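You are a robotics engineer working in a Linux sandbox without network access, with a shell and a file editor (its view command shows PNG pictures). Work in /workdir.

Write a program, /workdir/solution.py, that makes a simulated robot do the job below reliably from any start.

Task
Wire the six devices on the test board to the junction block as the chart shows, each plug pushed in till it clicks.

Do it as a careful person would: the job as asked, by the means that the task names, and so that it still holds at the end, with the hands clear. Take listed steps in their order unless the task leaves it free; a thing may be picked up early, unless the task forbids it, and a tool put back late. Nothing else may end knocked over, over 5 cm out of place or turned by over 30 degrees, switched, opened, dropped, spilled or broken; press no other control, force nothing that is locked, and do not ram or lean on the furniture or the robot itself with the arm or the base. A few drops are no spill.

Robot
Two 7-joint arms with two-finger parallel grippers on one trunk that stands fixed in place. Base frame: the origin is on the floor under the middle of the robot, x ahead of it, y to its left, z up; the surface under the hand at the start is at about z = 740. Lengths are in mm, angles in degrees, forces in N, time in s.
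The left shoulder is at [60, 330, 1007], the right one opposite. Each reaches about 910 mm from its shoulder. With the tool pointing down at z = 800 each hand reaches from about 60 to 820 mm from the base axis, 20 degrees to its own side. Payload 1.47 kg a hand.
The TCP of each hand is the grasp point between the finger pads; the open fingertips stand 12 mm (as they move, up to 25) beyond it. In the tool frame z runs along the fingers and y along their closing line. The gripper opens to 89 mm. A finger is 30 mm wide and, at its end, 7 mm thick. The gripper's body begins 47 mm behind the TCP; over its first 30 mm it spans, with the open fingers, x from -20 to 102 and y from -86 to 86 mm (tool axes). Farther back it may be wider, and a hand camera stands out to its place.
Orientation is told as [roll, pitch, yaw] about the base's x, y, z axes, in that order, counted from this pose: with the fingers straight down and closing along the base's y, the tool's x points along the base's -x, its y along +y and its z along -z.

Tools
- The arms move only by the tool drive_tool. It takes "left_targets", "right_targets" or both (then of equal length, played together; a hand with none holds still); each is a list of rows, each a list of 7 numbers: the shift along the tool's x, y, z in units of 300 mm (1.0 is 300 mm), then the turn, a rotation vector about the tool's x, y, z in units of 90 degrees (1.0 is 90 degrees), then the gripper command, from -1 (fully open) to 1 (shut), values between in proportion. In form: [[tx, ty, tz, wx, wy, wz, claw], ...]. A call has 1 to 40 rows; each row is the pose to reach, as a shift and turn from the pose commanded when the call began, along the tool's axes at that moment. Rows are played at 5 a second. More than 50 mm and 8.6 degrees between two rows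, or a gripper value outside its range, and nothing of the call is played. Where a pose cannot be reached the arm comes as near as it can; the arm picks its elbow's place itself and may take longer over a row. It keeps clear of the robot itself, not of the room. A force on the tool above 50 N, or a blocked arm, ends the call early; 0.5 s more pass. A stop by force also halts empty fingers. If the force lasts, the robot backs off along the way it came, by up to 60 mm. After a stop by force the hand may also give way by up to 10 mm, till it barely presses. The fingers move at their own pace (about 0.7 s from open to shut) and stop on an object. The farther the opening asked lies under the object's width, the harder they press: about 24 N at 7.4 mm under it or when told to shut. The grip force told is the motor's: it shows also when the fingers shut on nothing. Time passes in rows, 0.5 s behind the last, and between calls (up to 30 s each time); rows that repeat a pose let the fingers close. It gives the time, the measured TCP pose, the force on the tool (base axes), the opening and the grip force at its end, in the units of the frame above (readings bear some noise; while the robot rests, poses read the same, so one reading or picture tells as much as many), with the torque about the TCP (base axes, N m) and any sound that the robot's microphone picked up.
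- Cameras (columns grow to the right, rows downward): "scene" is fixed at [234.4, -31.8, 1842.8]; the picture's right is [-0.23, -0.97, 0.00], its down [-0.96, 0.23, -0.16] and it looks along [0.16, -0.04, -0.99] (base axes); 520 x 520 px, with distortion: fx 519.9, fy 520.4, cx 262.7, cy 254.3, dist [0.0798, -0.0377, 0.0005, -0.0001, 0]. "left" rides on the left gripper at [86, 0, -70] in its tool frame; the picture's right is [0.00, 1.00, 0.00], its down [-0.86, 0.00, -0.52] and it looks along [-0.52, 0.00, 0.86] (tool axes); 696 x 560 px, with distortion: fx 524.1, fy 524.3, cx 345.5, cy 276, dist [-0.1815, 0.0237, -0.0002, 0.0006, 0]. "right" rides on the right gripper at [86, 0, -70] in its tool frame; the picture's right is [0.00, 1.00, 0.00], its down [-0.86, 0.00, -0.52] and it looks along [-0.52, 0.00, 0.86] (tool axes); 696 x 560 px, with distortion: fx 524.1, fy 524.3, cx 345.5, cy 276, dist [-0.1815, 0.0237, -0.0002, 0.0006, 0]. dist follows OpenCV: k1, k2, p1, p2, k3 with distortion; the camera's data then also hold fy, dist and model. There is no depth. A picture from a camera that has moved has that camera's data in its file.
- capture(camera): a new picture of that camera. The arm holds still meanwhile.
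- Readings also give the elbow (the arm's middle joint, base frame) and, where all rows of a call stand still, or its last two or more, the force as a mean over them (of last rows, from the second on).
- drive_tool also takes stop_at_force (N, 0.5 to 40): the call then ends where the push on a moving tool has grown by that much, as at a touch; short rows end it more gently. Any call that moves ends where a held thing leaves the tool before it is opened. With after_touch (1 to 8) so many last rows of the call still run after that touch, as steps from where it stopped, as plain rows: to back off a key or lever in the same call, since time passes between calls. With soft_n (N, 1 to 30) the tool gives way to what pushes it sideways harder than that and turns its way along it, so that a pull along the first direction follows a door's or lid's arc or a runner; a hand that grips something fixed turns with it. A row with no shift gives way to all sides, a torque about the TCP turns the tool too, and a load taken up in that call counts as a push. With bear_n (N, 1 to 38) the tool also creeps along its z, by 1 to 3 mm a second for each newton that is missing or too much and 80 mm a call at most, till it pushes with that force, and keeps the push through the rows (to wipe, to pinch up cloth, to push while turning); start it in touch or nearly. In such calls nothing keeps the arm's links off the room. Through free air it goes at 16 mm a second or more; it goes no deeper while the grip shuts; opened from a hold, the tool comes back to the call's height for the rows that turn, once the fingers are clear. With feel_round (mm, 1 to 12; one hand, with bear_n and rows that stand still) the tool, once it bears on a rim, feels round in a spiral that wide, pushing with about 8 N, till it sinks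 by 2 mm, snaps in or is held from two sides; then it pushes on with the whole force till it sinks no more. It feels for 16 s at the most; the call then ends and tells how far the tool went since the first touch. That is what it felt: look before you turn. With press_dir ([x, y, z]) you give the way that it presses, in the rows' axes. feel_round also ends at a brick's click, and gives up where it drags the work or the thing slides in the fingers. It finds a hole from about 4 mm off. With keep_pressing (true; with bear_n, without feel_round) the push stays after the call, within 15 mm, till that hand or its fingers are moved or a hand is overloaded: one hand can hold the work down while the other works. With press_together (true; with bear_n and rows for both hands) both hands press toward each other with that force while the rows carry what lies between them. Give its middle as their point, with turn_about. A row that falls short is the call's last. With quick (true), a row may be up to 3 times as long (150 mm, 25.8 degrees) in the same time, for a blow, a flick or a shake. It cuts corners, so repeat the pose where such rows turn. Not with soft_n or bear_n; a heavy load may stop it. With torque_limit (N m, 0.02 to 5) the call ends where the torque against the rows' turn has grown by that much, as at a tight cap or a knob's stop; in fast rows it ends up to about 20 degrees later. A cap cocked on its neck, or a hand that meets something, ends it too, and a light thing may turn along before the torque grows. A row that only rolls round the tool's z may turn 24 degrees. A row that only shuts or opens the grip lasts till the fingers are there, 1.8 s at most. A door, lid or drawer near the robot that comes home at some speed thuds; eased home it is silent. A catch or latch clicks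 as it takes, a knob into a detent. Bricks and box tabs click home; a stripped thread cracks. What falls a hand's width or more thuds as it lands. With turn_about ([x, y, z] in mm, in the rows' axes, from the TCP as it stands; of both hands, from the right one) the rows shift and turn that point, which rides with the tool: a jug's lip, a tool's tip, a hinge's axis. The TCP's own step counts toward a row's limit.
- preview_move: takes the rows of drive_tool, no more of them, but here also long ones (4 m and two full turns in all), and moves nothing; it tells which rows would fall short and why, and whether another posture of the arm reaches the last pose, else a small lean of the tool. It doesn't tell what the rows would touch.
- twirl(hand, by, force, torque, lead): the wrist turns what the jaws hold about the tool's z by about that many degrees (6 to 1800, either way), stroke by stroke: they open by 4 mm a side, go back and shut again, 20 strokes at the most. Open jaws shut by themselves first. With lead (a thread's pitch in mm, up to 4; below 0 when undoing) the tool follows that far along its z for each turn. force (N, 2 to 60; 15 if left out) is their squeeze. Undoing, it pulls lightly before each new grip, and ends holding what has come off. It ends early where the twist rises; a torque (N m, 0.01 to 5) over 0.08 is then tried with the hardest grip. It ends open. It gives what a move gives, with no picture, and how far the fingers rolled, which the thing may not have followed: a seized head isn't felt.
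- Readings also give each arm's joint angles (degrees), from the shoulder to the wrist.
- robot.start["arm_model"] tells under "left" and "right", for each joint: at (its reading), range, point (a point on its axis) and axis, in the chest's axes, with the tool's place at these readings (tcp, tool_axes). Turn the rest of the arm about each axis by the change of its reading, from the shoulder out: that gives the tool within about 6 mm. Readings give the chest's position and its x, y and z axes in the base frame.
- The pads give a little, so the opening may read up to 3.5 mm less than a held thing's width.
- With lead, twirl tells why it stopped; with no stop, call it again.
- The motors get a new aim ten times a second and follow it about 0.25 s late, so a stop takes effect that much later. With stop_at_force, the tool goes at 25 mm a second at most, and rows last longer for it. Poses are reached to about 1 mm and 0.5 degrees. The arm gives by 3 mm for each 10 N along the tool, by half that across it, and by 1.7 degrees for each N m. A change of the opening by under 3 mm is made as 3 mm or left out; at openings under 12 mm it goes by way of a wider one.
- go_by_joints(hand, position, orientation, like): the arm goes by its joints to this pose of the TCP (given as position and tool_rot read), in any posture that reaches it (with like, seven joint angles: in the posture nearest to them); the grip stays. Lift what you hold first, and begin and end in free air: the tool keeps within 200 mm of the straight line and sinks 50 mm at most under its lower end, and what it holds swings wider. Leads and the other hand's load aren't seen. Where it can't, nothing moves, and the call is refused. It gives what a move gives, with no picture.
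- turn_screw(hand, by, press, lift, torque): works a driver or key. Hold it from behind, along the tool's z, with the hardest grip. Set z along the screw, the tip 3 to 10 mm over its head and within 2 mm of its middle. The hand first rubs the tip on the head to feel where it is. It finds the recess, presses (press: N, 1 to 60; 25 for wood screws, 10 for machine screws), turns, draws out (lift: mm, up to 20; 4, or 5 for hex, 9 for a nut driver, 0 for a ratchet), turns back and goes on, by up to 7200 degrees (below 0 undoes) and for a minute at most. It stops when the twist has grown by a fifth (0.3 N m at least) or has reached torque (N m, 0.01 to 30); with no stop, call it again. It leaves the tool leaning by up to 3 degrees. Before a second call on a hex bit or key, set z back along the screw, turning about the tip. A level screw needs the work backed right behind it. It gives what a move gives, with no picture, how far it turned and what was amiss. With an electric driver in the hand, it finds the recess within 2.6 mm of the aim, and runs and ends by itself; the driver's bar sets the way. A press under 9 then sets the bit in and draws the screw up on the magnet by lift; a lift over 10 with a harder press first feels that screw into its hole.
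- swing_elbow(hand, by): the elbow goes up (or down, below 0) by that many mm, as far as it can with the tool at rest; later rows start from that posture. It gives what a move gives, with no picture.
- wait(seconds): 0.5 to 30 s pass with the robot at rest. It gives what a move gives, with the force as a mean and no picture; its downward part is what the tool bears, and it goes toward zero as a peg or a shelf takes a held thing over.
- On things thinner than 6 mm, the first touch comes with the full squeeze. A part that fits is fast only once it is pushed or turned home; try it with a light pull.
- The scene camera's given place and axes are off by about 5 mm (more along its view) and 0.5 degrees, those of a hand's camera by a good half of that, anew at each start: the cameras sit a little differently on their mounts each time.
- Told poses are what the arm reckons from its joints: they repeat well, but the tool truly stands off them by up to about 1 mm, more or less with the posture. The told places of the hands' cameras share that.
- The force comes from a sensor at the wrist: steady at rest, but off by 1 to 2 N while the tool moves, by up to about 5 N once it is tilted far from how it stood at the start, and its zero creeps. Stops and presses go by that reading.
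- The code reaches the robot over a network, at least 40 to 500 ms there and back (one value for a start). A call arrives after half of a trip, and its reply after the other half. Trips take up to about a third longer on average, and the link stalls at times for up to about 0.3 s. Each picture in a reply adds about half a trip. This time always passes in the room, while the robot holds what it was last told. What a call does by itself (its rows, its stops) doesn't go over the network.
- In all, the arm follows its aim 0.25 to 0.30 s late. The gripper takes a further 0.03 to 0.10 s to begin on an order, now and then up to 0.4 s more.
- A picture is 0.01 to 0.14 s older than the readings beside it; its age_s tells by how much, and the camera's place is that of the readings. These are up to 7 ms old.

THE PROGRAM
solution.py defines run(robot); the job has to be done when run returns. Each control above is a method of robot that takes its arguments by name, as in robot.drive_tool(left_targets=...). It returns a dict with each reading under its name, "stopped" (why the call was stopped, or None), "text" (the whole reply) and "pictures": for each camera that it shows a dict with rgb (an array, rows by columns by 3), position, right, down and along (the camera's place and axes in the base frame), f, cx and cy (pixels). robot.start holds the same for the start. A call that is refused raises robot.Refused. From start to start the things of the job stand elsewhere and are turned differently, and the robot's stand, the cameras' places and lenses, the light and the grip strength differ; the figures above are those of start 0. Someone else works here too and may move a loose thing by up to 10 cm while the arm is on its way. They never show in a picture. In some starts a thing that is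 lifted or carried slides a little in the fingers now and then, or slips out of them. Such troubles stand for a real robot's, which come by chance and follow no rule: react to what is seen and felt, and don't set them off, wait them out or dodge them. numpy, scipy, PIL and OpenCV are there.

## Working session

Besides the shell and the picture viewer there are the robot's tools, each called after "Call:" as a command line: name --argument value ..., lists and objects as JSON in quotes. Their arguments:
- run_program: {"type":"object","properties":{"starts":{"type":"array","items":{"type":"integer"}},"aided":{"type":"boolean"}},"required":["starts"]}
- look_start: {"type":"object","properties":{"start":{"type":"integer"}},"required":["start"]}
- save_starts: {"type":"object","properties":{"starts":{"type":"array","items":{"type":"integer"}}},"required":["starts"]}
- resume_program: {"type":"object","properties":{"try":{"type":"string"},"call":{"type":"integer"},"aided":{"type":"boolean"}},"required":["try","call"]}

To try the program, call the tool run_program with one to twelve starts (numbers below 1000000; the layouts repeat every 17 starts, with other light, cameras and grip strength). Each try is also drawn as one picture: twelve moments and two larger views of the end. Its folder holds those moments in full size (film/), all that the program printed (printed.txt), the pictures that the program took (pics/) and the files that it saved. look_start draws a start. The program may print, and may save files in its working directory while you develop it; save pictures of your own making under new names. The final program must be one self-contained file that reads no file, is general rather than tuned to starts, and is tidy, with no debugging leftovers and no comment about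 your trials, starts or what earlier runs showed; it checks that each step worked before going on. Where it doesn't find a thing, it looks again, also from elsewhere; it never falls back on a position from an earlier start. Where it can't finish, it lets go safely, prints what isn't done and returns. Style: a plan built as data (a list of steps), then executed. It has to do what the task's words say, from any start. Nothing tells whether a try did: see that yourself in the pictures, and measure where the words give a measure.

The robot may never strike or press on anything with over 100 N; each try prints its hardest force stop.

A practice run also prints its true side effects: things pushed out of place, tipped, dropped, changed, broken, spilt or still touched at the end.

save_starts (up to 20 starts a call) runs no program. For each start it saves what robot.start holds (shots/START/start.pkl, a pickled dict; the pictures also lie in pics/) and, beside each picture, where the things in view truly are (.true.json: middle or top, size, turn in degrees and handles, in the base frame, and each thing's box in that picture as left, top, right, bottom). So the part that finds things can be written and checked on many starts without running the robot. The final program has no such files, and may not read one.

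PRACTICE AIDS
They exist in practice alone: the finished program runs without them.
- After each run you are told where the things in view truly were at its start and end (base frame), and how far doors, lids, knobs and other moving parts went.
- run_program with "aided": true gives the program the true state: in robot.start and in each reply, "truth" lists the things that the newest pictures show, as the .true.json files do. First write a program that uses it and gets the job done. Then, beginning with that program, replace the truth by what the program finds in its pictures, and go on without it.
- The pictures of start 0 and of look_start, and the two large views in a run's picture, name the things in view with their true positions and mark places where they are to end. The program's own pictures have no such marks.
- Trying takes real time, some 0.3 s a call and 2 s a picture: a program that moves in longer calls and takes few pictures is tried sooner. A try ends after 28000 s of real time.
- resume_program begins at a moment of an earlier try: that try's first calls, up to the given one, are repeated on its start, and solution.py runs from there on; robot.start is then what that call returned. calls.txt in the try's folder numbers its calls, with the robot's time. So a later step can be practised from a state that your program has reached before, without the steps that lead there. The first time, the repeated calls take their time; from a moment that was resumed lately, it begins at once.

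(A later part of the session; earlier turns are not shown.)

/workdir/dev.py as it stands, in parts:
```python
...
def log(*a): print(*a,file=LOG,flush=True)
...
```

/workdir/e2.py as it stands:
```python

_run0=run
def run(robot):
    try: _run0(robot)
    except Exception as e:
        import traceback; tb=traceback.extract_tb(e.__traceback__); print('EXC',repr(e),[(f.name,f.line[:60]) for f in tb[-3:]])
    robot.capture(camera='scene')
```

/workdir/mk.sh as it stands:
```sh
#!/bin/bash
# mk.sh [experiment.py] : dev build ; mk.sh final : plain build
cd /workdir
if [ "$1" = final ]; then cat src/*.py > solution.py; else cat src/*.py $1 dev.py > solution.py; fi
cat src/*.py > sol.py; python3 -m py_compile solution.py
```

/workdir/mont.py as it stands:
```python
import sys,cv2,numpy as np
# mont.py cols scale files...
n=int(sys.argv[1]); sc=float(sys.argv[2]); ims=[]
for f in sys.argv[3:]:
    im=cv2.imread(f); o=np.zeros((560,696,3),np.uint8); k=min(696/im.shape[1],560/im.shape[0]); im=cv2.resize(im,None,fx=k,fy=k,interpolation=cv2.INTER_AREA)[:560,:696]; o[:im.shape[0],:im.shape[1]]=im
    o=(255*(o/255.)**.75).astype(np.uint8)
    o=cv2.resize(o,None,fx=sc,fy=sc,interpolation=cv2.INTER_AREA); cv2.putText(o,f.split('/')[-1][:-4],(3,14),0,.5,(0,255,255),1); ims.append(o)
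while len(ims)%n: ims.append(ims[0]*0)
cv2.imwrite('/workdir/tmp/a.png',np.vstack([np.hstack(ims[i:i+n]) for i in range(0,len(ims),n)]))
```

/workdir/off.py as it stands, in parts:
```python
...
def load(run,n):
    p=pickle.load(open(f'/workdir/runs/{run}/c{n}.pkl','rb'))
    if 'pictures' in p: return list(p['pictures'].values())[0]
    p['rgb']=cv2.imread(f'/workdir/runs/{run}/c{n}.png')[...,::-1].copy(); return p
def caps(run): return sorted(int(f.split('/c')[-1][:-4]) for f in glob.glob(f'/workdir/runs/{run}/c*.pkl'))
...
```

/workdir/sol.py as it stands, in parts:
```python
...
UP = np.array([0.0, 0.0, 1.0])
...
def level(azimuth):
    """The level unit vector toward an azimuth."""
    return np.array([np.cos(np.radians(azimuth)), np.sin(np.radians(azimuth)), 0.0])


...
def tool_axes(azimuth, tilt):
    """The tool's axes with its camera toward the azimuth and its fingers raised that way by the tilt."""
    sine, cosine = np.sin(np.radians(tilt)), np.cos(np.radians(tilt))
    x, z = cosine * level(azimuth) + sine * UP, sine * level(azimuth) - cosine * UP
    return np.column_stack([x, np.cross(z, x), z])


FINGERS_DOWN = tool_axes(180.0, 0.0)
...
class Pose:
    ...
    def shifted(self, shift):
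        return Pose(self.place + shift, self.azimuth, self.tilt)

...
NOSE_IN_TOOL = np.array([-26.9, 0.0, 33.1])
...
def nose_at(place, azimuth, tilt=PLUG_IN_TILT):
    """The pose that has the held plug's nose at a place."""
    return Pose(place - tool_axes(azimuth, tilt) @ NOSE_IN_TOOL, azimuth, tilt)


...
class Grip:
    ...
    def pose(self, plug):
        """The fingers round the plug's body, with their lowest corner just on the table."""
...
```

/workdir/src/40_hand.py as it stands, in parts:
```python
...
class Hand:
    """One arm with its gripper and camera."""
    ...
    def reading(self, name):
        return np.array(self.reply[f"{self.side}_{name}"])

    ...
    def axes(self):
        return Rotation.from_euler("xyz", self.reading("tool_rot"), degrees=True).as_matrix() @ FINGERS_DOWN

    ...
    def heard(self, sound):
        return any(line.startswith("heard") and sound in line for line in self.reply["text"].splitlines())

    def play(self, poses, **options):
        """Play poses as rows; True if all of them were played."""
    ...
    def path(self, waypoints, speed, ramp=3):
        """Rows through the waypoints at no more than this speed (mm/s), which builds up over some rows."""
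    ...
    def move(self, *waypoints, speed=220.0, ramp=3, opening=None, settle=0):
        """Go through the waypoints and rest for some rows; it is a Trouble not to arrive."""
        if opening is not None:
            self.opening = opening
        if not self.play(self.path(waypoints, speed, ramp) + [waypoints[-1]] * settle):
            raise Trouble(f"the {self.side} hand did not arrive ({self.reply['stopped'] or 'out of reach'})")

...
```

Call:
run_program --starts '[7,10,0,1,2,3]' --aided true

```text
start 7: the program ran to its end; ended at 115 s after 70 calls; force stops 0; side effects: tb grey2 a is still touched; picture: runs/013_start7/film.png
truly, at the start (base frame, mm): yellow lead middle [260.0, 182.0, 727.0]; yellow plug middle [319.0, 301.0, 747.0], turned -38.0 degrees; yellow plug middle [351.0, 275.0, 747.0], turned -39.0 degrees; grey lead middle [286.0, -241.0, 740.0]; grey plug middle [316.0, -110.0, 747.0], turned -22.0 degrees; grey plug middle [354.0, -126.0, 747.0], turned -22.0 degrees; grey lead middle [341.0, -486.0, 743.0]; grey plug middle [337.0, -352.0, 747.0], turned 172.0 degrees; grey plug middle [379.0, -357.0, 747.0], turned 171.0 degrees; yellow lead middle [471.0, 63.0, 743.0]; yellow plug middle [415.0, 172.0, 747.0], turned 38.0 degrees; yellow plug middle [448.0, 197.0, 747.0], turned -143.0 degrees; grey lead middle [429.0, -189.0, 743.0]; grey plug middle [440.0, -55.0, 747.0], turned 166.0 degrees; grey plug middle [481.0, -65.0, 747.0], turned 164.0 degrees; grey lead middle [482.0, -527.0, 743.0]
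truly, at the end (base frame, mm): yellow lead middle [260.0, 182.0, 727.0]; yellow plug middle [319.0, 301.0, 747.0], turned -38.0 degrees; yellow plug middle [351.0, 275.0, 747.0], turned -39.0 degrees; grey lead middle [286.0, -241.0, 740.0]; grey plug middle [316.0, -110.0, 747.0], turned -22.0 degrees; grey plug middle [354.0, -126.0, 747.0], turned -22.0 degrees; grey lead middle [610.0, -499.0, 833.0]; grey plug middle [570.0, -446.0, 912.0], turned -39.0 degrees; grey plug middle [463.0, -501.0, 751.0], turned -79.0 degrees; yellow lead middle [471.0, 63.0, 743.0]; yellow plug middle [415.0, 172.0, 747.0], turned 38.0 degrees; yellow plug middle [448.0, 197.0, 747.0], turned -143.0 degrees; grey lead middle [429.0, -189.0, 743.0]; grey plug middle [440.0, -55.0, 747.0], turned 166.0 degrees; grey plug middle [481.0, -65.0, 747.0], turned 164.0 degrees; grey lead middle [482.0, -527.0, 743.0]
EXC Trouble('the plug did not click into the signal lamp') [('run', 'way = job.first_end(links)'), ('first_end', 'plug_in(hand, way.socket)'), ('plug_in', 'raise Trouble(f"the plug did not click into the {socket}")')]

start 10: the program ran to its end; ended at 266 s after 141 calls; force stops 0; side effects: tb grey2 b is still touched; picture: runs/013_start10/film.png
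truly, at the start (base frame, mm): yellow lead middle [390.0, 229.0, 743.0]; yellow plug middle [364.0, 361.0, 747.0], turned 4.0 degrees; yellow plug middle [406.0, 363.0, 747.0], turned -178.0 degrees; grey lead middle [299.0, -146.0, 743.0]; grey plug middle [294.0, -12.0, 747.0], turned 173.0 degrees; grey plug middle [335.0, -17.0, 747.0], turned 171.0 degrees; grey lead middle [271.0, -458.0, 743.0]; grey plug middle [284.0, -324.0, 747.0], turned 165.0 degrees; grey plug middle [324.0, -334.0, 747.0], turned 165.0 degrees; yellow lead middle [432.0, 228.0, 744.0]; yellow plug middle [472.0, 356.0, 747.0], turned -26.0 degrees; yellow plug middle [511.0, 337.0, 747.0], turned -26.0 degrees; grey lead middle [400.0, -142.0, 743.0]; grey plug middle [400.0, -7.0, 747.0], turned 171.0 degrees; grey plug middle [442.0, -14.0, 747.0], turned 169.0 degrees; grey lead middle [424.0, -408.0, 743.0]
truly, at the end (base frame, mm): yellow lead middle [390.0, 229.0, 743.0]; yellow plug middle [364.0, 361.0, 747.0], turned 4.0 degrees; yellow plug middle [406.0, 363.0, 747.0], turned -178.0 degrees; grey lead middle [299.0, -146.0, 743.0]; grey plug middle [294.0, -12.0, 747.0], turned 173.0 degrees; grey plug middle [335.0, -17.0, 747.0], turned 171.0 degrees; grey lead middle [529.0, -245.0, 852.0]; grey plug middle [369.0, -313.0, 750.0], turned 114.0 degrees; grey plug middle [531.0, -157.0, 914.0], turned -34.0 degrees; yellow lead middle [432.0, 228.0, 744.0]; yellow plug middle [472.0, 356.0, 747.0], turned -26.0 degrees; yellow plug middle [511.0, 337.0, 747.0], turned -26.0 degrees; grey lead middle [400.0, -142.0, 743.0]; grey plug middle [400.0, -7.0, 747.0], turned 171.0 degrees; grey plug middle [442.0, -14.0, 747.0], turned 169.0 degrees; grey lead middle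 [577.0, -258.0, 822.0]
EXC Trouble('the plug did not click into the port 5') [('run', 'way = job.first_end(links)'), ('first_end', 'plug_in(hand, way.socket)'), ('plug_in', 'raise Trouble(f"the plug did not click into the {socket}")')]

start 0: the program ran to its end; ended at 134 s after 62 calls; force stops 0; side effects: none; picture: runs/013_start0/film.png
truly, at the start (base frame, mm): yellow lead middle [425.0, 204.0, 744.0]; yellow plug middle [433.0, 334.0, 747.0], turned -10.0 degrees; yellow plug middle [475.0, 327.0, 747.0], turned 170.0 degrees; grey lead middle [343.0, -214.0, 744.0]; grey plug middle [319.0, -84.0, 747.0], turned 8.0 degrees; grey plug middle [343.0, -81.0, 747.0], turned 4.0 degrees; grey lead middle [356.0, -508.0, 743.0]; grey plug middle [343.0, -374.0, 747.0], turned 176.0 degrees; grey plug middle [385.0, -377.0, 747.0], turned 176.0 degrees; yellow lead middle [367.0, 134.0, 743.0]; yellow plug middle [417.0, 259.0, 747.0], turned -26.0 degrees; yellow plug middle [453.0, 237.0, 747.0], turned 148.0 degrees; grey lead middle [399.0, -210.0, 744.0]; grey plug middle [456.0, -89.0, 747.0], turned -29.0 degrees; grey plug middle [484.0, -107.0, 747.0], turned -34.0 degrees; grey lead middle [498.0, -522.0, 743.0]
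truly, at the end (base frame, mm): yellow lead middle [425.0, 204.0, 744.0]; yellow plug middle [433.0, 334.0, 747.0], turned -10.0 degrees; yellow plug middle [475.0, 327.0, 747.0], turned 170.0 degrees; grey lead middle [343.0, -214.0, 744.0]; grey plug middle [319.0, -84.0, 747.0], turned 8.0 degrees; grey plug middle [343.0, -81.0, 747.0], turned 4.0 degrees; grey lead middle [629.0, -486.0, 790.0]; grey plug middle [559.0, -439.0, 799.0], turned -37.0 degrees; grey plug middle [498.0, -537.0, 750.0], turned -68.0 degrees; yellow lead middle [367.0, 134.0, 743.0]; yellow plug middle [417.0, 259.0, 747.0], turned -26.0 degrees; yellow plug middle [453.0, 237.0, 747.0], turned 148.0 degrees; grey lead middle [399.0, -210.0, 744.0]; grey plug middle [456.0, -89.0, 747.0], turned -29.0 degrees; grey plug middle [484.0, -107.0, 747.0], turned -34.0 degrees; grey lead middle [498.0, -522.0, 743.0]
EXC Trouble('the grey plug is not where it was') [('second_end', 'self.pick_up(hand, way.tail, *way_in(hand, socket))'), ('pick_up', 'plug = self.look_again(hand, plug, *grip.way(plug), *ahead)'), ('look_again', 'raise Trouble(f"the {plug.colour} plug is not where it was")')]

start 1: the program ran to its end; ended at 138 s after 82 calls; force stops 1, the hardest at 50 N; side effects: tb grey2 b is still touched; picture: runs/013_start1/film.png
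truly, at the start (base frame, mm): yellow lead middle [379.0, 338.0, 743.0]; yellow plug middle [322.0, 459.0, 747.0], turned 17.0 degrees; yellow plug middle [362.0, 471.0, 747.0], turned -164.0 degrees; grey lead middle [296.0, -19.0, 743.0]; grey plug middle [294.0, 115.0, 747.0], turned 172.0 degrees; grey plug middle [335.0, 109.0, 747.0], turned 170.0 degrees; grey lead middle [317.0, -315.0, 743.0]; grey plug middle [300.0, -182.0, 747.0], turned 178.0 degrees; grey plug middle [342.0, -183.0, 747.0], turned 177.0 degrees; yellow lead middle [449.0, 339.0, 745.0]; yellow plug middle [452.0, 433.0, 747.0], turned 40.0 degrees; yellow plug middle [485.0, 458.0, 747.0], turned -143.0 degrees; grey lead middle [381.0, -81.0, 744.0]; grey plug middle [373.0, 27.0, 747.0], turned 146.0 degrees; grey plug middle [408.0, 4.0, 747.0], turned -33.0 degrees; grey lead middle [430.0, -298.0, 743.0]
truly, at the end (base frame, mm): yellow lead middle [379.0, 338.0, 743.0]; yellow plug middle [322.0, 459.0, 747.0], turned 17.0 degrees; yellow plug middle [362.0, 471.0, 747.0], turned -164.0 degrees; grey lead middle [296.0, -19.0, 743.0]; grey plug middle [294.0, 115.0, 747.0], turned 172.0 degrees; grey plug middle [335.0, 109.0, 747.0], turned 170.0 degrees; grey lead middle [564.0, -178.0, 892.0]; grey plug middle [510.0, -289.0, 799.0], turned -34.0 degrees; grey plug middle [525.0, -51.0, 900.0], turned -88.0 degrees; yellow lead middle [449.0, 339.0, 745.0]; yellow plug middle [452.0, 433.0, 747.0], turned 40.0 degrees; yellow plug middle [485.0, 458.0, 747.0], turned -143.0 degrees; grey lead middle [381.0, -81.0, 744.0]; grey plug middle [373.0, 27.0, 747.0], turned 146.0 degrees; grey plug middle [408.0, 4.0, 747.0], turned -33.0 degrees; grey lead middle [430.0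, -298.0, 743.0]
EXC Trouble('the plug did not click into the port 5') [('run', 'job.second_end(way)'), ('second_end', 'plug_in(hand, socket)'), ('plug_in', 'raise Trouble(f"the plug did not click into the {socket}")')]

start 2: the program ran to its end; ended at 200 s after 119 calls; force stops 0; side effects: tb grey4 b is still touched; picture: runs/013_start2/film.png
truly, at the start (base frame, mm): yellow lead middle [383.0, 189.0, 743.0]; yellow plug middle [389.0, 323.0, 747.0], turned 163.0 degrees; yellow plug middle [430.0, 314.0, 747.0], turned 168.0 degrees; grey lead middle [291.0, -202.0, 741.0]; grey plug middle [320.0, -70.0, 747.0], turned -22.0 degrees; grey plug middle [359.0, -86.0, 747.0], turned -22.0 degrees; grey lead middle [368.0, -491.0, 743.0]; grey plug middle [338.0, -361.0, 747.0], turned -176.0 degrees; grey plug middle [380.0, -358.0, 747.0], turned -177.0 degrees; yellow lead middle [385.0, 47.0, 743.0]; yellow plug middle [429.0, 173.0, 747.0], turned 158.0 degrees; yellow plug middle [464.0, 155.0, 747.0], turned 151.0 degrees; grey lead middle [382.0, -166.0, 743.0]; grey plug middle [418.0, -37.0, 747.0], turned 155.0 degrees; grey plug middle [456.0, -54.0, 747.0], turned 153.0 degrees; grey lead middle [430.0, -515.0, 743.0]
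truly, at the end (base frame, mm): yellow lead middle [383.0, 189.0, 743.0]; yellow plug middle [430.0, 314.0, 747.0], turned 168.0 degrees; grey lead middle [291.0, -202.0, 741.0]; grey plug middle [320.0, -70.0, 747.0], turned -22.0 degrees; grey plug middle [359.0, -86.0, 747.0], turned -22.0 degrees; grey lead middle [368.0, -491.0, 743.0]; grey plug middle [338.0, -361.0, 747.0], turned -176.0 degrees; grey plug middle [380.0, -358.0, 747.0], turned -177.0 degrees; yellow lead middle [385.0, 47.0, 743.0]; grey lead middle [637.0, -43.0, 900.0]; grey plug middle [568.0, -65.0, 795.0], turned -28.0 degrees; grey plug middle [566.0, 4.0, 918.0], turned 15.0 degrees; grey lead middle [430.0, -515.0, 743.0]; grey plug middle [423.0, -381.0, 747.0], turned 174.0 degrees; grey plug middle [465.0, -386.0, 747.0], turned 173.0 degrees; wiring chart middle [796.0, -164.0, 873.0], turned -96.0 degrees
EXC Trouble('the plug did not click into the tag scanner') [('run', 'job.second_end(way)'), ('second_end', 'plug_in(hand, socket)'), ('plug_in', 'raise Trouble(f"the plug did not click into the {socket}")')]

start 3: the program ran to its end; ended at 240 s after 121 calls; force stops 0; side effects: none; picture: runs/013_start3/film.png
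truly, at the start (base frame, mm): yellow lead middle [298.0, 178.0, 742.0]; yellow plug middle [333.0, 307.0, 747.0], turned -25.0 degrees; yellow plug middle [371.0, 290.0, 747.0], turned -25.0 degrees; grey lead middle [354.0, -113.0, 744.0]; grey plug middle [346.0, 16.0, 747.0], turned -11.0 degrees; grey plug middle [388.0, 21.0, 748.0], turned -174.0 degrees; grey lead middle [326.0, -375.0, 743.0]; grey plug middle [355.0, -243.0, 747.0], turned 158.0 degrees; grey plug middle [394.0, -259.0, 747.0], turned 157.0 degrees; yellow lead middle [472.0, 319.0, 743.0]; yellow plug middle [542.0, 396.0, 747.0], turned -12.0 degrees; yellow plug middle [583.0, 388.0, 747.0], turned 167.0 degrees; grey lead middle [388.0, 10.0, 743.0]; grey plug middle [406.0, 142.0, 747.0], turned 163.0 degrees; grey plug middle [446.0, 131.0, 747.0], turned 163.0 degrees; grey lead middle [481.0, -301.0, 743.0]
truly, at the end (base frame, mm): yellow lead middle [606.0, 174.0, 875.0]; yellow plug middle [559.0, 290.0, 809.0], turned 45.0 degrees; yellow plug middle [568.0, 51.0, 795.0], turned -30.0 degrees; grey lead middle [354.0, -113.0, 744.0]; grey plug middle [346.0, 16.0, 747.0], turned -11.0 degrees; grey plug middle [388.0, 21.0, 748.0], turned -174.0 degrees; grey lead middle [579.0, -348.0, 777.0]; grey plug middle [560.0, -290.0, 799.0], turned -24.0 degrees; grey plug middle [424.0, -365.0, 748.0], turned -75.0 degrees; yellow lead middle [472.0, 319.0, 743.0]; yellow plug middle [542.0, 396.0, 748.0], turned -12.0 degrees; yellow plug middle [583.0, 388.0, 748.0], turned 167.0 degrees; grey lead middle [388.0, 10.0, 743.0]; grey plug middle [406.0, 142.0, 747.0], turned 163.0 degrees; grey plug middle [446.0, 131.0, 747.0], turned 163.0 degrees; grey lead middle [482.0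, -301.0, 743.0]
EXC Trouble('the grey plug is not where it was') [('second_end', 'self.pick_up(hand, way.tail, *way_in(hand, socket))'), ('pick_up', 'plug = self.look_again(hand, plug, *grip.way(plug), *ahead)'), ('look_again', 'raise Trouble(f"the {plug.colour} plug is not where it was")')]
```

```bash
cd /workdir; cat > sm.sh <<'E'
#!/bin/bash
# sm.sh runprefix : one line per event
for d in runs/$1*; do echo "== $d"; grep -E "^[A-Z]{3,}|heard|REFUSED|capture" $d/log.txt | grep -vE "calibrate|survey|find_board|read_chart" | sed -E "s/Link\(device='([a-z]+)[a-z ]*', colour='([a-z]+)', port='port ([0-9])'\)/\1-\3/; s/^([0-9]+) [a-z_<]+ capture.*/c\1/; s/^([0-9]+) [a-z_<]+ ([LR]) t([0-9]+).*heard: ([^']*)'.*/#\1 \2 \4/; s/ +/ /g" | tr '\n' ';' | sed 's/;CHOOSE/\nCHOOSE/g'; echo; done
E
chmod +x sm.sh; ./sm.sh 013
```

```text
== runs/013_start0
CHOOSE signal-5 right [ 341.8 -376. 747.5] signal lamp [ 390.2 -603.4 747.5] -135.96519156758862 -52;c38;FOUND [0. 1. 0.] -2 4 crowd 0.0 hits False;c49;RING signal lamp [-0.5 0.1 0. ];#55 R snap;c61;c62;
== runs/013_start1
CHOOSE signal-5 right [ 301.2 -182.9 747.5] signal lamp [ 407.5 -500.3 747.5] -115.9640751126981 -52;c38;FOUND [-0. 2. 0.] -2 3 crowd 0.0 hits False;c49;RING signal lamp [ 0.2 -1.2 0. ];#54 R snap;c60;FOUND [131. 18. 0.] 7 1 crowd 0.0 hits False;c68;RING port 5 [ 1.3 -0.8 -0. ];c82;
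== runs/013_start10
CHOOSE vacuum-6 right [ 402. -281. 747.5] vacuum switch [ 392.9 -517.8 747.5] -119.87092357919957 -51;c42;FOUND [1. 1. 0.] 0 4 crowd 0.0 hits False;c53;RING vacuum switch [-0.5 -0.1 -0. ];#60 R snap;c66;FOUND [ 39. -26. 0.] -14 2 crowd 0.0 hits False;c74;RING port 6 [ 0.5 -0.2 0. ];#79 R snap;c85
CHOOSE signal-5 right [ 323.5 -336.3 747.5] port 5 [ 373.3 -335.5 747.5] -127.87092357919957 -52;c98;FOUND [0. 1. 0.] -1 2 crowd 0.0 hits False;c109;RING port 5 [ 0.2 -0.2 -0. ];c141;
== runs/013_start2
CHOOSE tag-1 right [417.1 -37.7 747.5] port 1 [ 400.5 -227.8 747.5] -135.91388772263332 -49;c38;FOUND [0. 2. 0.] -2 4 crowd 0.0 hits False;c49;RING port 1 [-0.4 0.3 0. ];#58 R snap;c65;FOUND [55. 46. 0.] -17 4 crowd 0.0 hits True;SHIFT [ 455.2 -182. 747.5] -153.1972770704438 [ 405.2 -182. 747.5] -153.1972770704438 0.0 0.0;c78;FOUND [3. 1. 0.] -13 2 crowd 0.0 hits True;SHIFT [ 408.5 -181. 747.5] -165.98851641349867 [ 398.5 -181. 747.5] -165.98851641349867 0.0 180.0;c91;FOUND [1. 0. 0.] -2 2 crowd 0.0 hits False;c99;RING tag scanner [0.2 0.5 0. ];c119;
== runs/013_start3
CHOOSE emergency-2 left [332.5 308. 747.5] emergency stop [428.8 485.6 747.5] 123.86626896075136 -52;c39;FOUND [-0. -1. 0.] 0 2 crowd 0.0 hits False;c51;RING emergency stop [-0.6 0. 0. ];#56 L snap;c62;FOUND [-18. 31. 0.] 25 1 crowd 0.0 hits False;c71;RING port 2 [ 0.1 0.8 -0. ];#76 L snap;c82
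CHOOSE signal-5 right [ 353. -243. 747.5] signal lamp [ 454.9 -500.5 747.5] -116.13373103924864 -52;c94;FOUND [ 0. -1. 0.] -1 3 crowd 0.0 hits False;c105;RING signal lamp [ 0.5 -0.2 -0. ];#114 R snap;c120;c121;
== runs/013_start7
CHOOSE signal-5 right [ 337.3 -352.8 747.5] signal lamp [ 380.1 -591.1 747.5] -139.98681304267254 -52;c38;FOUND [-0. 0. 0.] -1 4 crowd 0.0 hits False;c50;RING signal lamp [0.9 0. 0. ];c70;
```

```bash
cd /workdir; python3 mont.py 3 0.62 runs/013_start0/c{49,61}.png runs/013_start1/c{60,68}.png runs/013_start10/c{66,74,85,109}.png runs/013_start2/c{65,99}.png runs/013_start3/c{82,120}.png; for a in "1 62,84" "7 50,70"; do set -- $a; awk -v r=$2 'BEGIN{split(r,q,",")} $1>=q[1] && $1<=q[2]' runs/013_start$1/log.txt | sed -E 's/ +/ /g; s/j \[[^]]*\]//; s/stopped in row//' | cut -c1-150; echo; done
```

```text
62 touch<close_on R t112/173 [ 542.2 -470.6 768.7] [ 0 -20 -109] F [-1. 1. 0.5] w 27.5  ['stops so far: 1, the hardest at 50 N', " 6 (right hand): the
63 close_on<pick_up R t113/175 [ 542.2 -470.8 768.7] [ 0 -20 -109] F [-1. 1.1 0.2] w 27.5  ['stops so far: 1, the hardest at 50 N']
64 grip<close_on R t114/177 [ 542.1 -470.9 769.2] [ 0 -20 -109] F [0. 0. 1.3] w 14.8  ['stops so far: 1, the hardest at 50 N']
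65 pick_up<second_end R t116/181 [ 541.4 -472.1 869.1] [ 0 -20 -109] F [-0.7 0.8 -0.6] w 14.8  ['stops so far: 1, the hardest at 50 N']
66 plug_in<second_end R t120/190 [509.9 -46.3 919.7] [ 0 50 160] F [ 0.3 -0.7 0.6] w 14.8  ['stops so far: 1, the hardest at 50 N']
67 plug_in<second_end R t122/195 [497.3 -41.8 844.3] [ 1 70 161] F [ 0.4 -0.8 1.2] w 14.8  ['stops so far: 1, the hardest at 50 N']
68 plug_in<second_end capture right
69 plug_in<second_end R t124/200 [498.1 -43.1 821.6] [ 1 70 161] F [ 0.7 -0.7 1.1] w 14.8  ['stops so far: 1, the hardest at 50 N']
70 touch<push_home R t125/203 [498.2 -43.9 817.6] [ 1 70 161] F [ 0.5 -1. 1.5] w 14.8  ['stops so far: 1, the hardest at 50 N', " 4 (right hand): the 
71 push_home<plug_in R t126/205 [498.1 -43.6 814.8] [ 1 70 161] F [ 0.5 -2.3 6.8] w 14.8  ['stops so far: 1, the hardest at 50 N']
72 push_home<plug_in R t127/207 [498.4 -43.7 814.9] [ 1 70 161] F [-1.4 -2. 2.6] w 14.8  ['stops so far: 1, the hardest at 50 N']
73 plug_in<second_end R t128/211 [501.5 -43.1 822.3] [ 1 70 161] F [ 0.6 -0.8 0.8] w 14.8  ['stops so far: 1, the hardest at 50 N']
74 touch<push_home R t130/214 [501.4 -43.2 818.7] [ 1 70 161] F [ 0.7 -0.7 1.3] w 14.8  ['stops so far: 1, the hardest at 50 N', " 4 (right hand): the
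75 push_home<plug_in R t131/216 [500.9 -43.3 818.3] [ -1 71 159] F [-1.5 -3.5 10.9] w 14.8  ['stops so far: 1, the hardest at 50 N']
76 push_home<plug_in R t132/218 [501. -43.4 818.5] [ -1 70 159] F [ 0.7 -0.8 1.9] w 14.8  ['stops so far: 1, the hardest at 50 N']
77 plug_in<second_end R t133/220 [496.7 -41.5 822.2] [ -1 70 159] F [ 0.6 -0.7 0.8] w 14.8  ['stops so far: 1, the hardest at 50 N']
78 touch<push_home R t134/223 [496.8 -41.4 818.4] [ -1 70 159] F [ 0.4 -1.1 1.6] w 14.8  ['stops so far: 1, the hardest at 50 N', " 4 (right hand): th
79 push_home<plug_in R t135/225 [496.5 -41. 818.2] [ 0 71 160] F [ 1.9 -1.9 8. ] w 14.8  ['stops so far: 1, the hardest at 50 N']
80 push_home<plug_in R t136/227 [496.6 -41. 818.4] [ 0 70 161] F [ 1. -0.6 1.7] w 14.8  ['stops so far: 1, the hardest at 50 N']
81 plug_in<second_end R t138/231 [510. -46.1 920.2] [ 0 50 161] F [ 0.5 -1. 0.6] w 14.8  ['stops so far: 1, the hardest at 50 N']
82 run<run capture scene

50 plug_in<first_end capture right
51 plug_in<first_end R t93/155 [ 540. -432.9 828.3] [ 1 70 150] F [-0.4 2.4 0.2] w 14.8  
52 touch<push_home R t94/160 [ 540.2 -433.1 821.3] [ 0 70 150] F [0. 2.2 1. ] w 14.8  [" 5 (right hand): the force on the tool changed by as much as w
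53 push_home<plug_in R t96/162 [ 539.8 -432.9 821. ] [ 0 71 150] F [1.9 2. 8.2] w 14.8  
54 push_home<plug_in R t96/164 [ 540. -432.9 821.3] [ 0 70 150] F [-0.1 2.4 0.9] w 14.8  
55 plug_in<first_end R t98/167 [ 543.6 -431.5 827.9] [ 0 70 150] F [-0.6 2.1 0. ] w 14.8  
56 touch<push_home R t99/171 [ 543.9 -431.4 821.5] [ 0 70 150] F [-0.4 2.4 0.4] w 14.8  [" 5 (right hand): the force on the tool changed by as much as
57 push_home<plug_in R t100/173 [ 542.7 -431.2 821. ] [ 0 71 150] F [-0.9 2. 9.2] w 14.8  
58 push_home<plug_in R t102/174 [ 542.8 -431.2 821.3] [ 0 70 150] F [0. 2.1 0.8] w 14.8  
59 plug_in<first_end R t103/177 [ 539.1 -428.3 828.3] [ 0 70 150] F [-0.7 2. -0.2] w 14.8  
60 touch<push_home R t105/182 [ 539.4 -429.1 818. ] [ 0 70 150] F [ 0. 1.5 -2.8] w 14.8  [" 5 (right hand): the force on the tool changed by as much a
61 push_home<plug_in R t106/184 [ 538. -428.8 816.9] [ 0 71 150] F [1.7 1.6 6.6] w 14.8  
62 push_home<plug_in R t107/186 [ 537.9 -428.7 816.2] [ -1 71 150] F [ 1. 1.5 11.7] w 14.8  
63 push_home<plug_in R t108/189 [ 537. -428.5 815.3] [ -1 72 149] F [ 1.1 1.6 18.2] w 14.8  
64 push_home<plug_in R t109/191 [ 537. -428.4 815.1] [ -1 72 149] F [-0.3 2.8 20.7] w 14.8  
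65 push_home<plug_in R t110/193 [ 536.8 -428.2 814.9] [ -1 72 149] F [ 0.3 1.5 22.8] w 14.8  
66 push_home<plug_in R t111/195 [ 536.1 -427.9 812.7] [ -2 72 149] F [-0.5 1.9 25.5] w 14.8  
67 push_home<plug_in R t112/197 [ 535.8 -427.4 810.6] [ -2 72 148] F [ 1.3 1. 26.8] w 14.8  
68 push_home<plug_in R t113/199 [ 536.6 -428. 812.3] [ 0 70 150] F [-0.2 1.8 -1.7] w 14.8  
69 plug_in<first_end R t115/203 [ 552.3 -437.5 927.1] [ 0 50 150] F [-0.5 1.2 -0.1] w 14.8  
70 run<run capture scene
```

View /workdir/tmp/a.png

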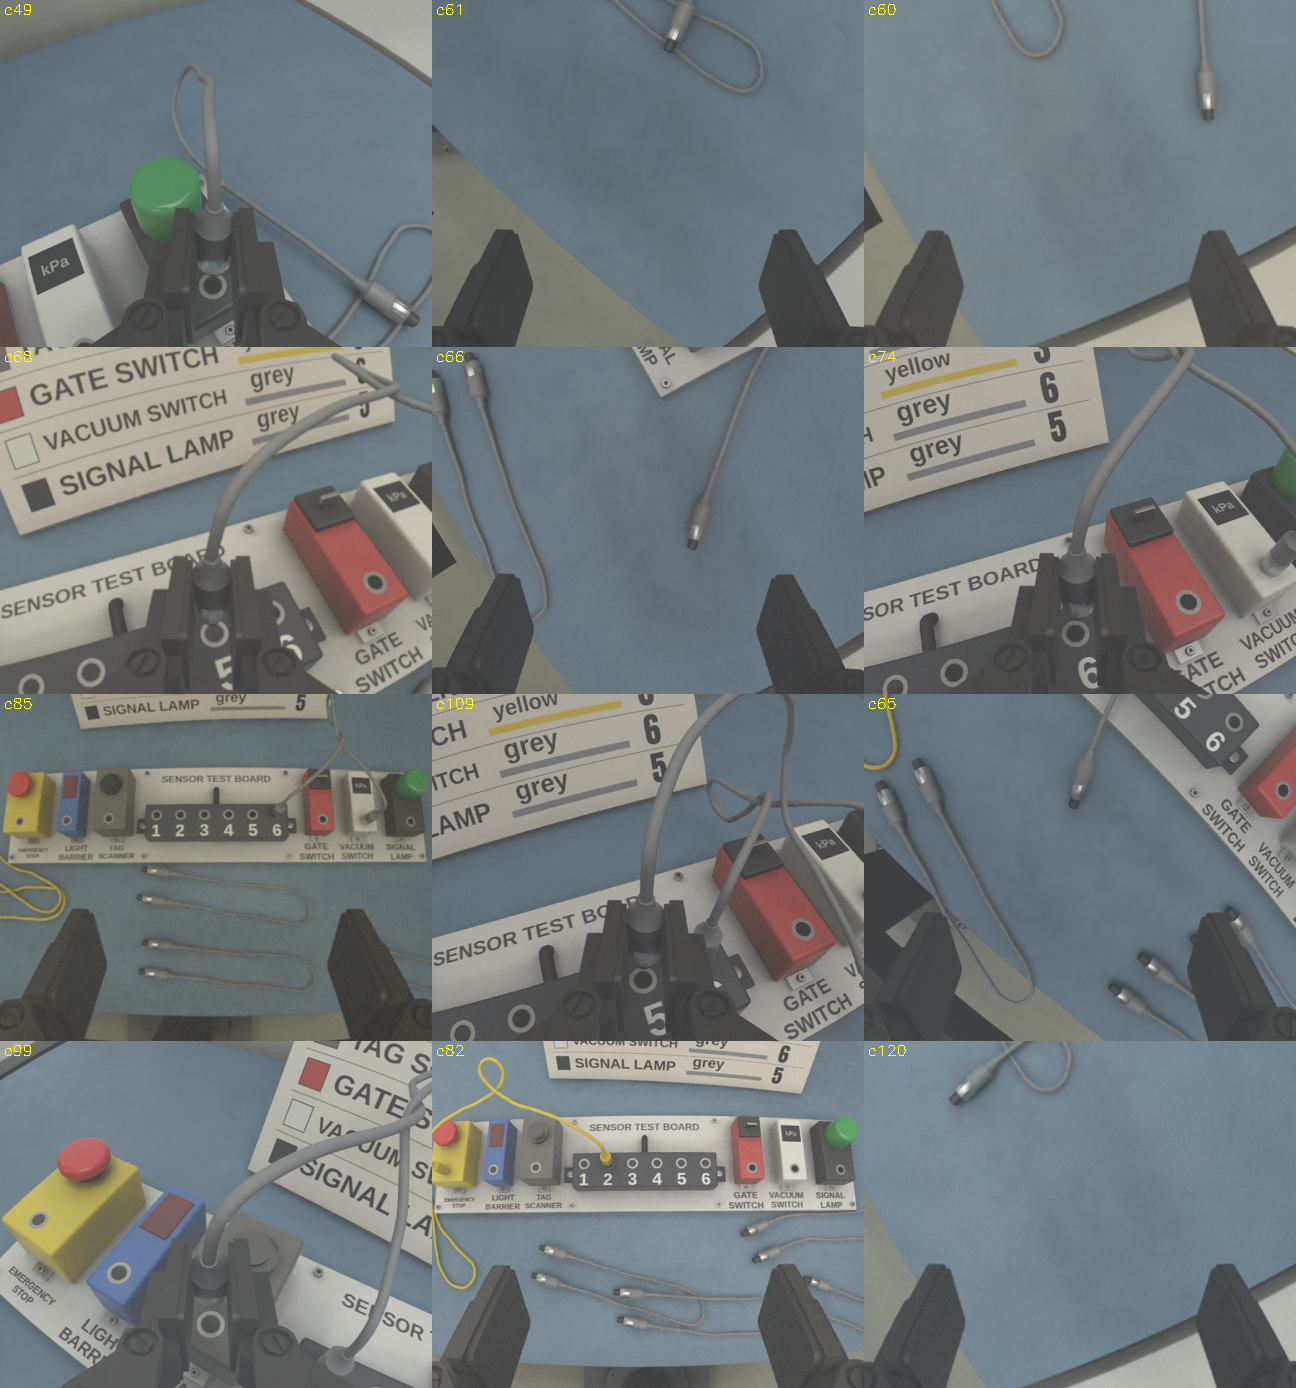

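```bash
cd /workdir; cat > t10.py <<'E'
from off import *; import sol; from sol import *
import sys,re
runs=[r.split('/')[-1] for a in sys.argv[1:] for r in sorted(glob.glob('runs/'+a+'*'))]
for run in runs:
    L=open(f'runs/{run}/log.txt').read().split('\n')
    for c in caps(run):
        p=pickle.load(open(f'runs/{run}/c{c}.pkl','rb'))
        if not p['who'].startswith('plug_in'): continue
        r=p['reading']; h=p['cam']; A=Rotation.from_euler('xyz',r[h+'_tool_rot'],degrees=True).as_matrix()@FINGERS_DOWN; P=np.array(r[h+'_position'])
        tr=[x for x in p['truth'] if 'plug' in x['name'] and np.linalg.norm(np.array(x['centre'])-P)<38]
        i=[k for k,l in enumerate(L) if l.startswith(f'{c} ')][0]
        seq=[]
        for l in L[i+2:]:
            if not re.match(r'\d+ (plug_in|touch<push|push_home)',l): break
            seq.append(l)
        ok=any('snap' in l for l in seq); n=sum('touch<' in l for l in seq)
        for x in tr: print(run,c,h[0],L[i+1][5:40].ljust(35),'OK ' if ok else 'BAD',n,len(seq),'centre',((np.array(x['centre'])-P)@A).round(1),'tilt',x['tilt'],'yaw',x['yaw'],'tool',np.round(r[h+'_tool_rot']),r[h+'_width'])
        if not tr: print(run,c,h[0],L[i+1][5:40].ljust(35),'OK ' if ok else 'BAD',n,len(seq))
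print('nominal',NOSE_IN_TOOL-25*np.array([-np.cos(np.radians(20)),0,np.sin(np.radians(20))]))
E
python3 t10.py 013 011; awk '$1>=49 && $1<=58' runs/013_start1/log.txt | sed -E 's/ +/ /g; s/stopped in row//' | cut -c1-250;echo;  awk '$1>=109 && $1<=125' runs/013_start10/log.txt | sed -E 's/ +/ /g; s/j \[[^]]*\]//; s/stopped in row//' | cut -c1-110;echo;  awk '$1>=99 && $1<=119' runs/013_start2/log.txt | sed -E 's/ +/ /g; s/j \[[^]]*\]//; s/stopped in row//' | cut -c1-110
```

```text
013_start0 49 r signal lamp [-0.5  0.1  0. ]        OK  1 7 centre [-3.5  0.  23.8] tilt 1 yaw -34.0 tool [ -0.  70. 149.] 14.8
013_start1 49 r signal lamp [ 0.2 -1.2  0. ]        OK  1 6 centre [-3.  -0.4 24.8] tilt 1 yaw -30.0 tool [  0.  70. 150.] 14.8
013_start1 68 r port 5 [ 1.3 -0.8 -0. ]             BAD 3 13 centre [-5.  -0.3 25.1] tilt 1 yaw -85.0 tool [  1.  70. 161.] 14.8
013_start10 53 r vacuum switch [-0.5 -0.1 -0. ]      OK  1 8
013_start10 74 r port 6 [ 0.5 -0.2  0. ]             OK  1 6
013_start10 109 r port 5 [ 0.2 -0.2 -0. ]             BAD 3 31 centre [-4.   0.6 24.5] tilt 2 yaw -24.0 tool [ -1.  70. 160.] 14.8
013_start2 49 r port 1 [-0.4  0.3  0. ]             OK  2 10 centre [-3.5  0.  24.5] tilt 1 yaw -24.0 tool [ -0.  70. 160.] 14.8
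013_start2 99 l tag scanner [0.2 0.5 0. ]           BAD 3 19 centre [-5.3 -0.8 21.5] tilt 11 yaw 15.0 tool [   0.   70. -150.] 14.5
013_start3 51 l emergency stop [-0.6  0.   0. ]     OK  1 6 centre [-4.1  0.3 26.2] tilt 1 yaw 44.0 tool [   1.   70. -150.] 14.3
013_start3 71 l port 2 [ 0.1  0.8 -0. ]             OK  1 6 centre [-2.8 -0.1 24. ] tilt 0 yaw -31.0 tool [  -0.   70. -161.] 14.7
013_start3 105 r signal lamp [ 0.5 -0.2 -0. ]        OK  2 10 centre [-4.6  0.6 24.2] tilt 2 yaw -25.0 tool [ -1.  70. 149.] 14.7
013_start7 50 r signal lamp [0.9 0.  0. ]           BAD 3 19 centre [-4.4 -0.9 25.3] tilt 0 yaw -32.0 tool [  1.  70. 150.] 14.8
011_start0 51 r port 1 [-0.4  0.2  0. ]             OK  2 10 centre [-5.7 -0.5 24.4] tilt 3 yaw -6.0 tool [ -0.  70. 160.] 14.4
011_start1 52 l port 1 [0.3 0.1 0. ]                OK  1 6 centre [-3.3  0.3 24.3] tilt 0 yaw 21.0 tool [   0.   70. -160.] 14.8
011_start2 51 r port 1 [0.  0.1 0. ]                BAD 3 31 centre [-3.1  0.  24.8] tilt 1 yaw -22.0 tool [ -0.  70. 160.] 14.8
011_start3 52 l port 1 [0.4 0.9 0. ]                OK  1 6 centre [-2.7  1.1 24.1] tilt 1 yaw 17.0 tool [   0.   70. -160.] 14.7
011_start7 51 r port 1 [ 0.4 -0.4  0. ]             OK  1 7 centre [-4.  -1.8 24.8] tilt 1 yaw -31.0 tool [  0.  70. 160.] 14.8
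nominal [-3.41  0.   24.55]
49 plug_in<first_end capture right
50 plug_in<first_end R t91/146 [ 491.9 -278.8 826.9] [ 0 70 150] F [ 0. -0.3 0.9] w 14.8 j [ -12 13 41 154 -116 70 160] ['stops so far: 1, the hardest at 50 N']
51 touch<push_home R t93/149 [ 492. -279.4 818.7] [ 0 70 150] F [-0.5 -0.7 2. ] w 14.8 j [ -11 16 40 153 -117 71 161] ['stops so far: 1, the hardest at 50 N', " 5 (right hand): the force on the tool changed by as much as was asked; the commanded pose
52 push_home<plug_in R t94/152 [ 491.7 -278.9 816.9] [ 0 70 150] F [ 0.5 -2.8 6.3] w 14.8 j [ -11 17 40 153 -117 73 162] ['stops so far: 1, the hardest at 50 N']
53 push_home<plug_in R t95/153 [ 491.3 -279. 814.3] [ 0 71 150] F [ 0.1 -3.2 12.4] w 14.8 j [ -10 18 40 153 -118 74 162] ['stops so far: 1, the hardest at 50 N']
54 push_home<plug_in R t96/155 [ 489.9 -278.4 809.4] [ 0 71 150] F [ 0. -2.4 10.7] w 14.8 j [ -10 19 39 153 -118 75 163] ['heard: snap', 'stops so far: 1, the hardest at 50 N']
55 push_home<plug_in R t97/157 [ 490.2 -278.6 809.6] [ 0 70 151] F [-2.4 -2.3 4.8] w 14.8 j [ -10 18 39 153 -119 74 162] ['stops so far: 1, the hardest at 50 N']
56 grip<plug_in R t98/159 [ 490.1 -278.5 809.6] [ 0 70 151] F [ 0.1 -0.2 0.9] w 20.7 j [ -10 18 39 153 -119 74 162] ['stops so far: 1, the hardest at 50 N']
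57 plug_in<first_end R t100/161 [ 468.9 -263.8 937.8] [ 0 50 151] F [-0.2 -0.4 0.8] w 20.7 j [-10 -25 28 156 -68 26 107] ['stops so far: 1, the hardest at 50 N']
58 swing<swing_to R t105/164 [ 405.8 -503.4 930. ] [ 0 20 -116] F [ 1. -0.4 0.8] w 20.7 j [ -1 -13 -34 136 14 58 -106] ['stops so far: 1, the hardest at 50 N']

109 plug_in<first_end capture right
110 plug_in<first_end R t224/360 [ 496.3 -143.8 823.7] [ -1 70 160] F [-1. -0.6 -1.6] w 14.8  
111 touch<push_home R t226/365 [ 496.8 -143.5 813. ] [ -1 70 159] F [-0.8 -0.6 -4.5] w 14.8  [" 5 (right hand)
112 push_home<plug_in R t227/367 [ 495.2 -142.7 811.7] [ 0 71 160] F [1.2 0.3 5.9] w 14.8  
113 push_home<plug_in R t228/369 [ 495.2 -142.7 810.7] [ -1 71 159] F [-0.4 -0.3 11.1] w 14.8  
114 push_home<plug_in R t230/372 [ 494.7 -142.4 809.8] [ -1 72 159] F [-0.3 -0.8 15.5] w 14.8  
115 push_home<plug_in R t231/375 [ 494.3 -142.3 808.1] [ -1 72 159] F [-1.1 -0.5 18.4] w 14.8  
116 push_home<plug_in R t232/378 [ 493.7 -141.7 806.5] [ -2 72 158] F [ 1.4 -0.1 21.1] w 14.8  
117 push_home<plug_in R t233/380 [ 493.4 -141.7 805.2] [ -2 72 158] F [ 0.3 -0.5 23.6] w 14.8  
118 push_home<plug_in R t235/383 [ 493.2 -141.9 801.6] [ -2 72 158] F [-0.2 -0.1 24.8] w 14.8  
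119 push_home<plug_in R t236/387 [ 494.3 -141.9 802.7] [ 1 70 161] F [-2. 0.7 -7.2] w 14.8  
120 plug_in<first_end R t238/392 [ 499.1 -145. 824.8] [ 1 70 161] F [-1.2 -0.5 -1.7] w 14.8  
121 touch<push_home R t240/398 [ 499.1 -144.7 809.1] [ 1 70 161] F [-0.8 -0.5 -1.1] w 14.8  [" 6 (right hand):
122 push_home<plug_in R t241/401 [ 498.7 -144.8 808.9] [ -1 71 159] F [ 0.1 -0.3 7.9] w 14.8  
123 push_home<plug_in R t242/402 [ 498.6 -144.7 808.7] [ -1 71 159] F [-0.1 0.1 11.8] w 14.8  
124 push_home<plug_in R t244/405 [ 498.4 -144.6 808.6] [ -2 71 159] F [ 0.7 -0.3 15.2] w 14.3  
125 push_home<plug_in R t245/407 [ 498.3 -144.4 808.3] [ -2 72 158] F [-0.4 0.1 20.9] w 14.8  

99 plug_in<second_end capture left
100 plug_in<second_end L t179/266 [543.2 -10.1 836.8] [ 0 70 -150] F [ 0.7 -1.4 1.3] w 14.5  
101 touch<push_home L t180/269 [543.5 -10.4 830.5] [ 0 70 -150] F [ 0.1 -1.3 1.5] w 14.5  [" 5 (left hand): th
102 push_home<plug_in L t181/271 [543.2 -10.5 830.3] [ 1 70 -149] F [ 0.3 -0.3 9.8] w 14.5  
103 push_home<plug_in L t182/273 [543.2 -10.4 830.5] [ 0 70 -150] F [ 1. -1.1 2. ] w 14.5  
104 plug_in<second_end L t184/275 [544.8 -8. 837.6] [ 0 70 -150] F [ 0.3 -1.5 1.1] w 14.5  
105 touch<push_home L t185/279 [544.7 -9. 830.9] [ 0 70 -150] F [ 0.5 -1.4 1.6] w 14.5  [" 5 (left hand): the 
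106 push_home<plug_in L t186/281 [544.4 -9.1 830.7] [ 1 70 -149] F [ 0.1 -0.6 9.3] w 14.5  
107 push_home<plug_in L t187/282 [544.1 -8.3 830.7] [ -1 70 -151] F [ 0.5 -2. 2. ] w 14.5  
108 plug_in<second_end L t189/285 [540.2 -9.9 836.8] [ -1 70 -151] F [ 0.7 -1.2 1.2] w 14.5  
109 touch<push_home L t190/289 [539.8 -10.5 830.1] [ -1 70 -151] F [ 1.6 -1.9 2.1] w 14.5  [" 5 (left hand): t
110 push_home<plug_in L t191/292 [539.6 -11.9 828.3] [ 1 70 -149] F [ 0.7 -1.8 5.6] w 14.5  
111 push_home<plug_in L t192/294 [539.4 -12. 827.1] [ 2 71 -148] F [ 1.2 -0.3 13.4] w 14.5  
112 push_home<plug_in L t193/296 [539.2 -12.2 826.7] [ 2 71 -148] F [-1.7 1.1 19.9] w 14.5  
113 push_home<plug_in L t194/297 [539.1 -12.3 826.3] [ 2 72 -147] F [-0.5 0.9 21. ] w 14.5  
114 push_home<plug_in L t195/300 [538.8 -12.3 826.1] [ 3 72 -146] F [ 1.6 1. 24.8] w 14.5  
115 push_home<plug_in L t196/302 [538.7 -12.4 825.9] [ 4 72 -146] F [ 0.2 0.8 29.4] w 14.5  
116 push_home<plug_in L t197/303 [538.3 -12.7 824.6] [ 4 72 -146] F [-0.3 0.7 30.4] w 14.5  
117 push_home<plug_in L t198/306 [539.4 -12.4 825.5] [ 0 70 -150] F [-1.3 -0.9 3.3] w 14.5  
118 plug_in<second_end L t200/311 [554.1 -3.4 934.9] [ 1 50 -150] F [ 0. -0.8 1.3] w 14.5  
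119 run<run capture scene
```

```bash
cd /workdir; grep -n "50 N" runs/013_start1/log.txt | head -2 | cut -c1-420; grep -B2 -m1 "50 N" runs/013_start1/log.txt | cut -c1-200; sed -n 1,12p runs/013_start1/calls.txt; ls runs/013_start1/film; awk '$1>=51 && $1<=62' runs/011_start2/log.txt | sed -E 's/ +/ /g; s/j \[[^]]*\]//; s/stopped in row//' | cut -c1-110
```

```text
42:40 touch<close_on R t71/104 [ 300.7 -192.6  768.8] [  0 -20  88] F [1.2 0.3 1.6] w 27.5 j [  9 -11  19 169  64  23  60] ['stops so far: 1, the hardest at 50 N', 'stopped in row 6 (right hand): the force on the tool passed its limit at 50 N (the readings are from after the stop); the commanded pose is now the me']
43:41 close_on<pick_up R t72/105 [ 300.7 -192.7  768.8] [  0 -20  88] F [ 1.  -0.1  0.9] w 27.5 j [  9 -11  19 169  64  23  60] ['stops so far: 1, the hardest at 50 N']
FOUND [-0.  2.  0.] -2 3 crowd 0.0 hits False
39 close_on<pick_up R t70/103 [ 301.1 -193.   783.1] [  0 -20  88] F [ 0.8 -0.2  0.5] w 27.5 j [  7 -16  20 170  59  27  64] 
40 touch<close_on R t71/104 [ 300.7 -192.6  768.8] [  0 -20  88] F [1.2 0.3 1.6] w 27.5 j [  9 -11  19 169  64  23  60] ['stops so far: 1, the hardest at 50 N', 'stopped in row 6 (right hand): the for
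1 3.5 s go_by_joints
2 8.0 s go_by_joints
3 8.1 s capture
4 11.3 s go_by_joints
5 12.1 s drive_tool
6 12.1 s capture
7 16.8 s drive_tool
8 16.8 s capture
9 19.2 s drive_tool
10 19.3 s capture
11 21.1 s drive_tool
12 21.2 s capture
00_0s.png
01_17s.png
02_29s.png
03_40s.png
04_52s.png
05_65s.png
06_79s.png
07_93s.png
08_105s.png
09_120s.png
10_134s.png
11_138s.png
51 plug_in<first_end capture right
52 plug_in<first_end R t93/149 [546.9 -55.7 825.1] [ 0 70 160] F [ 1.3 -0.2 -0.6] w 14.8  
53 touch<push_home R t95/153 [547.6 -57.3 814.9] [ 0 70 160] F [ 0.9 -1.4 -0.1] w 14.8  [" 6 (right hand): the
54 push_home<plug_in R t96/155 [546.6 -56.7 813.1] [ 0 70 160] F [ 0.5 -3.4 5.3] w 14.8  
55 push_home<plug_in R t97/157 [545.1 -56.5 810.9] [ 0 71 159] F [ 0.4 -3.2 9.8] w 14.8  
56 push_home<plug_in R t98/159 [544.9 -56.6 809.7] [ -1 71 158] F [ 0.2 -3.3 15.3] w 14.8  
57 push_home<plug_in R t99/160 [544.1 -56.2 808.4] [ -2 72 158] F [ 0.5 -2.8 19. ] w 14.8  
58 push_home<plug_in R t100/162 [544. -56.1 807.8] [ -3 72 157] F [ 0.9 -2.6 22.7] w 14.8  
59 push_home<plug_in R t101/164 [543.5 -56.1 806.9] [ -3 72 156] F [ 2.1 -2.4 25.4] w 14.8  
60 push_home<plug_in R t102/166 [543.1 -56.1 803. ] [ -3 72 156] F [ 1.7 -1.3 24.9] w 14.8  
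61 push_home<plug_in R t103/168 [543.6 -56.2 803.9] [ 0 70 161] F [-0.5 -2.1 1.9] w 14.8  
62 plug_in<first_end R t105/171 [549.2 -56.2 824.5] [ 0 70 160] F [ 1.2 0.2 -0.6] w 14.8  
```

```bash
cd /workdir
cat > e5.py <<'E'

def run(robot):
    np.set_printoptions(precision=2)
    hand=Hand(robot,'right'); hand.opening=0.
    az=round(hand.pose.azimuth/10)*10
    def nose(): return hand.place+hand.axes@NOSE_IN_TOOL
    mouth=nose()-8*UP; mouth[2]=780.
    def held():
        x=min((x for x in hand.reply['truth'] if 'plug' in x['name']),key=lambda x:np.linalg.norm(np.array(x['centre'])-nose()-25*UP))
        return x['centre'],x['tilt'],x['yaw'],x.get('foot_top_z')
    def state(tag,free,t0):
        F=hand.force-free; T=hand.reading('ft_torque')-t0-np.cross(hand.axes@NOSE_IN_TOOL/1000,F)
        B=np.array([level(az),level(az+90),UP])
        rv=Rotation.from_matrix(hand.axes@tool_axes(az,70).T).as_rotvec(degrees=True)
        log('ST',tag,'nose',B@(nose()-mouth),'F',B@F,'T',B@T*1000,'rot',B@rv,held(),'SNAP' if hand.heard('snap') else '')
    for name,off,dp,comp in (('plain',(0,0),0,0),('comp',(0,0),0,1),('p-2',(0,0),-2,1),('p+2',(0,0),2,1),('back',(-1,0),0,1),('fwd',(1,0),0,1),('left',(0,1),0,1),('right',(0,-1),0,1)):
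        aim=mouth+off[0]*level(az)+off[1]*level(az+90); tilt=70+dp
        hand.move(nose_at(aim+5*UP,az,tilt),speed=60.,settle=3)
        free,t0=hand.force,hand.reading('ft_torque'); state(name+' free',free,t0)
        hand.play(hand.path([nose_at(aim-10*UP,az,tilt)],12.),stop_at_force=4.); state('touch',free,t0)
        for push in (7,12,16,19):
            force=hand.force-free
            shift=0.35*force*[1,1,0]-0.8*(push-force[2])*hand.pose.axes[:,0]
            p=hand.pose.shifted(shift)
            if comp:
                p=nose_at(p.place+p.axes@NOSE_IN_TOOL,az,tilt-0.1*push)
            hand.play([p]*3); state(push,free,t0)
            if hand.heard('snap'): break
        hand.play([nose_at(nose(),az,tilt)]*2)
        hand.move(nose_at(aim+12*UP,az,tilt),speed=30.)
E
cat e5.py e2.py > tmp/e.py; ./mk.sh tmp/e.py
```

```text
(no output)
```

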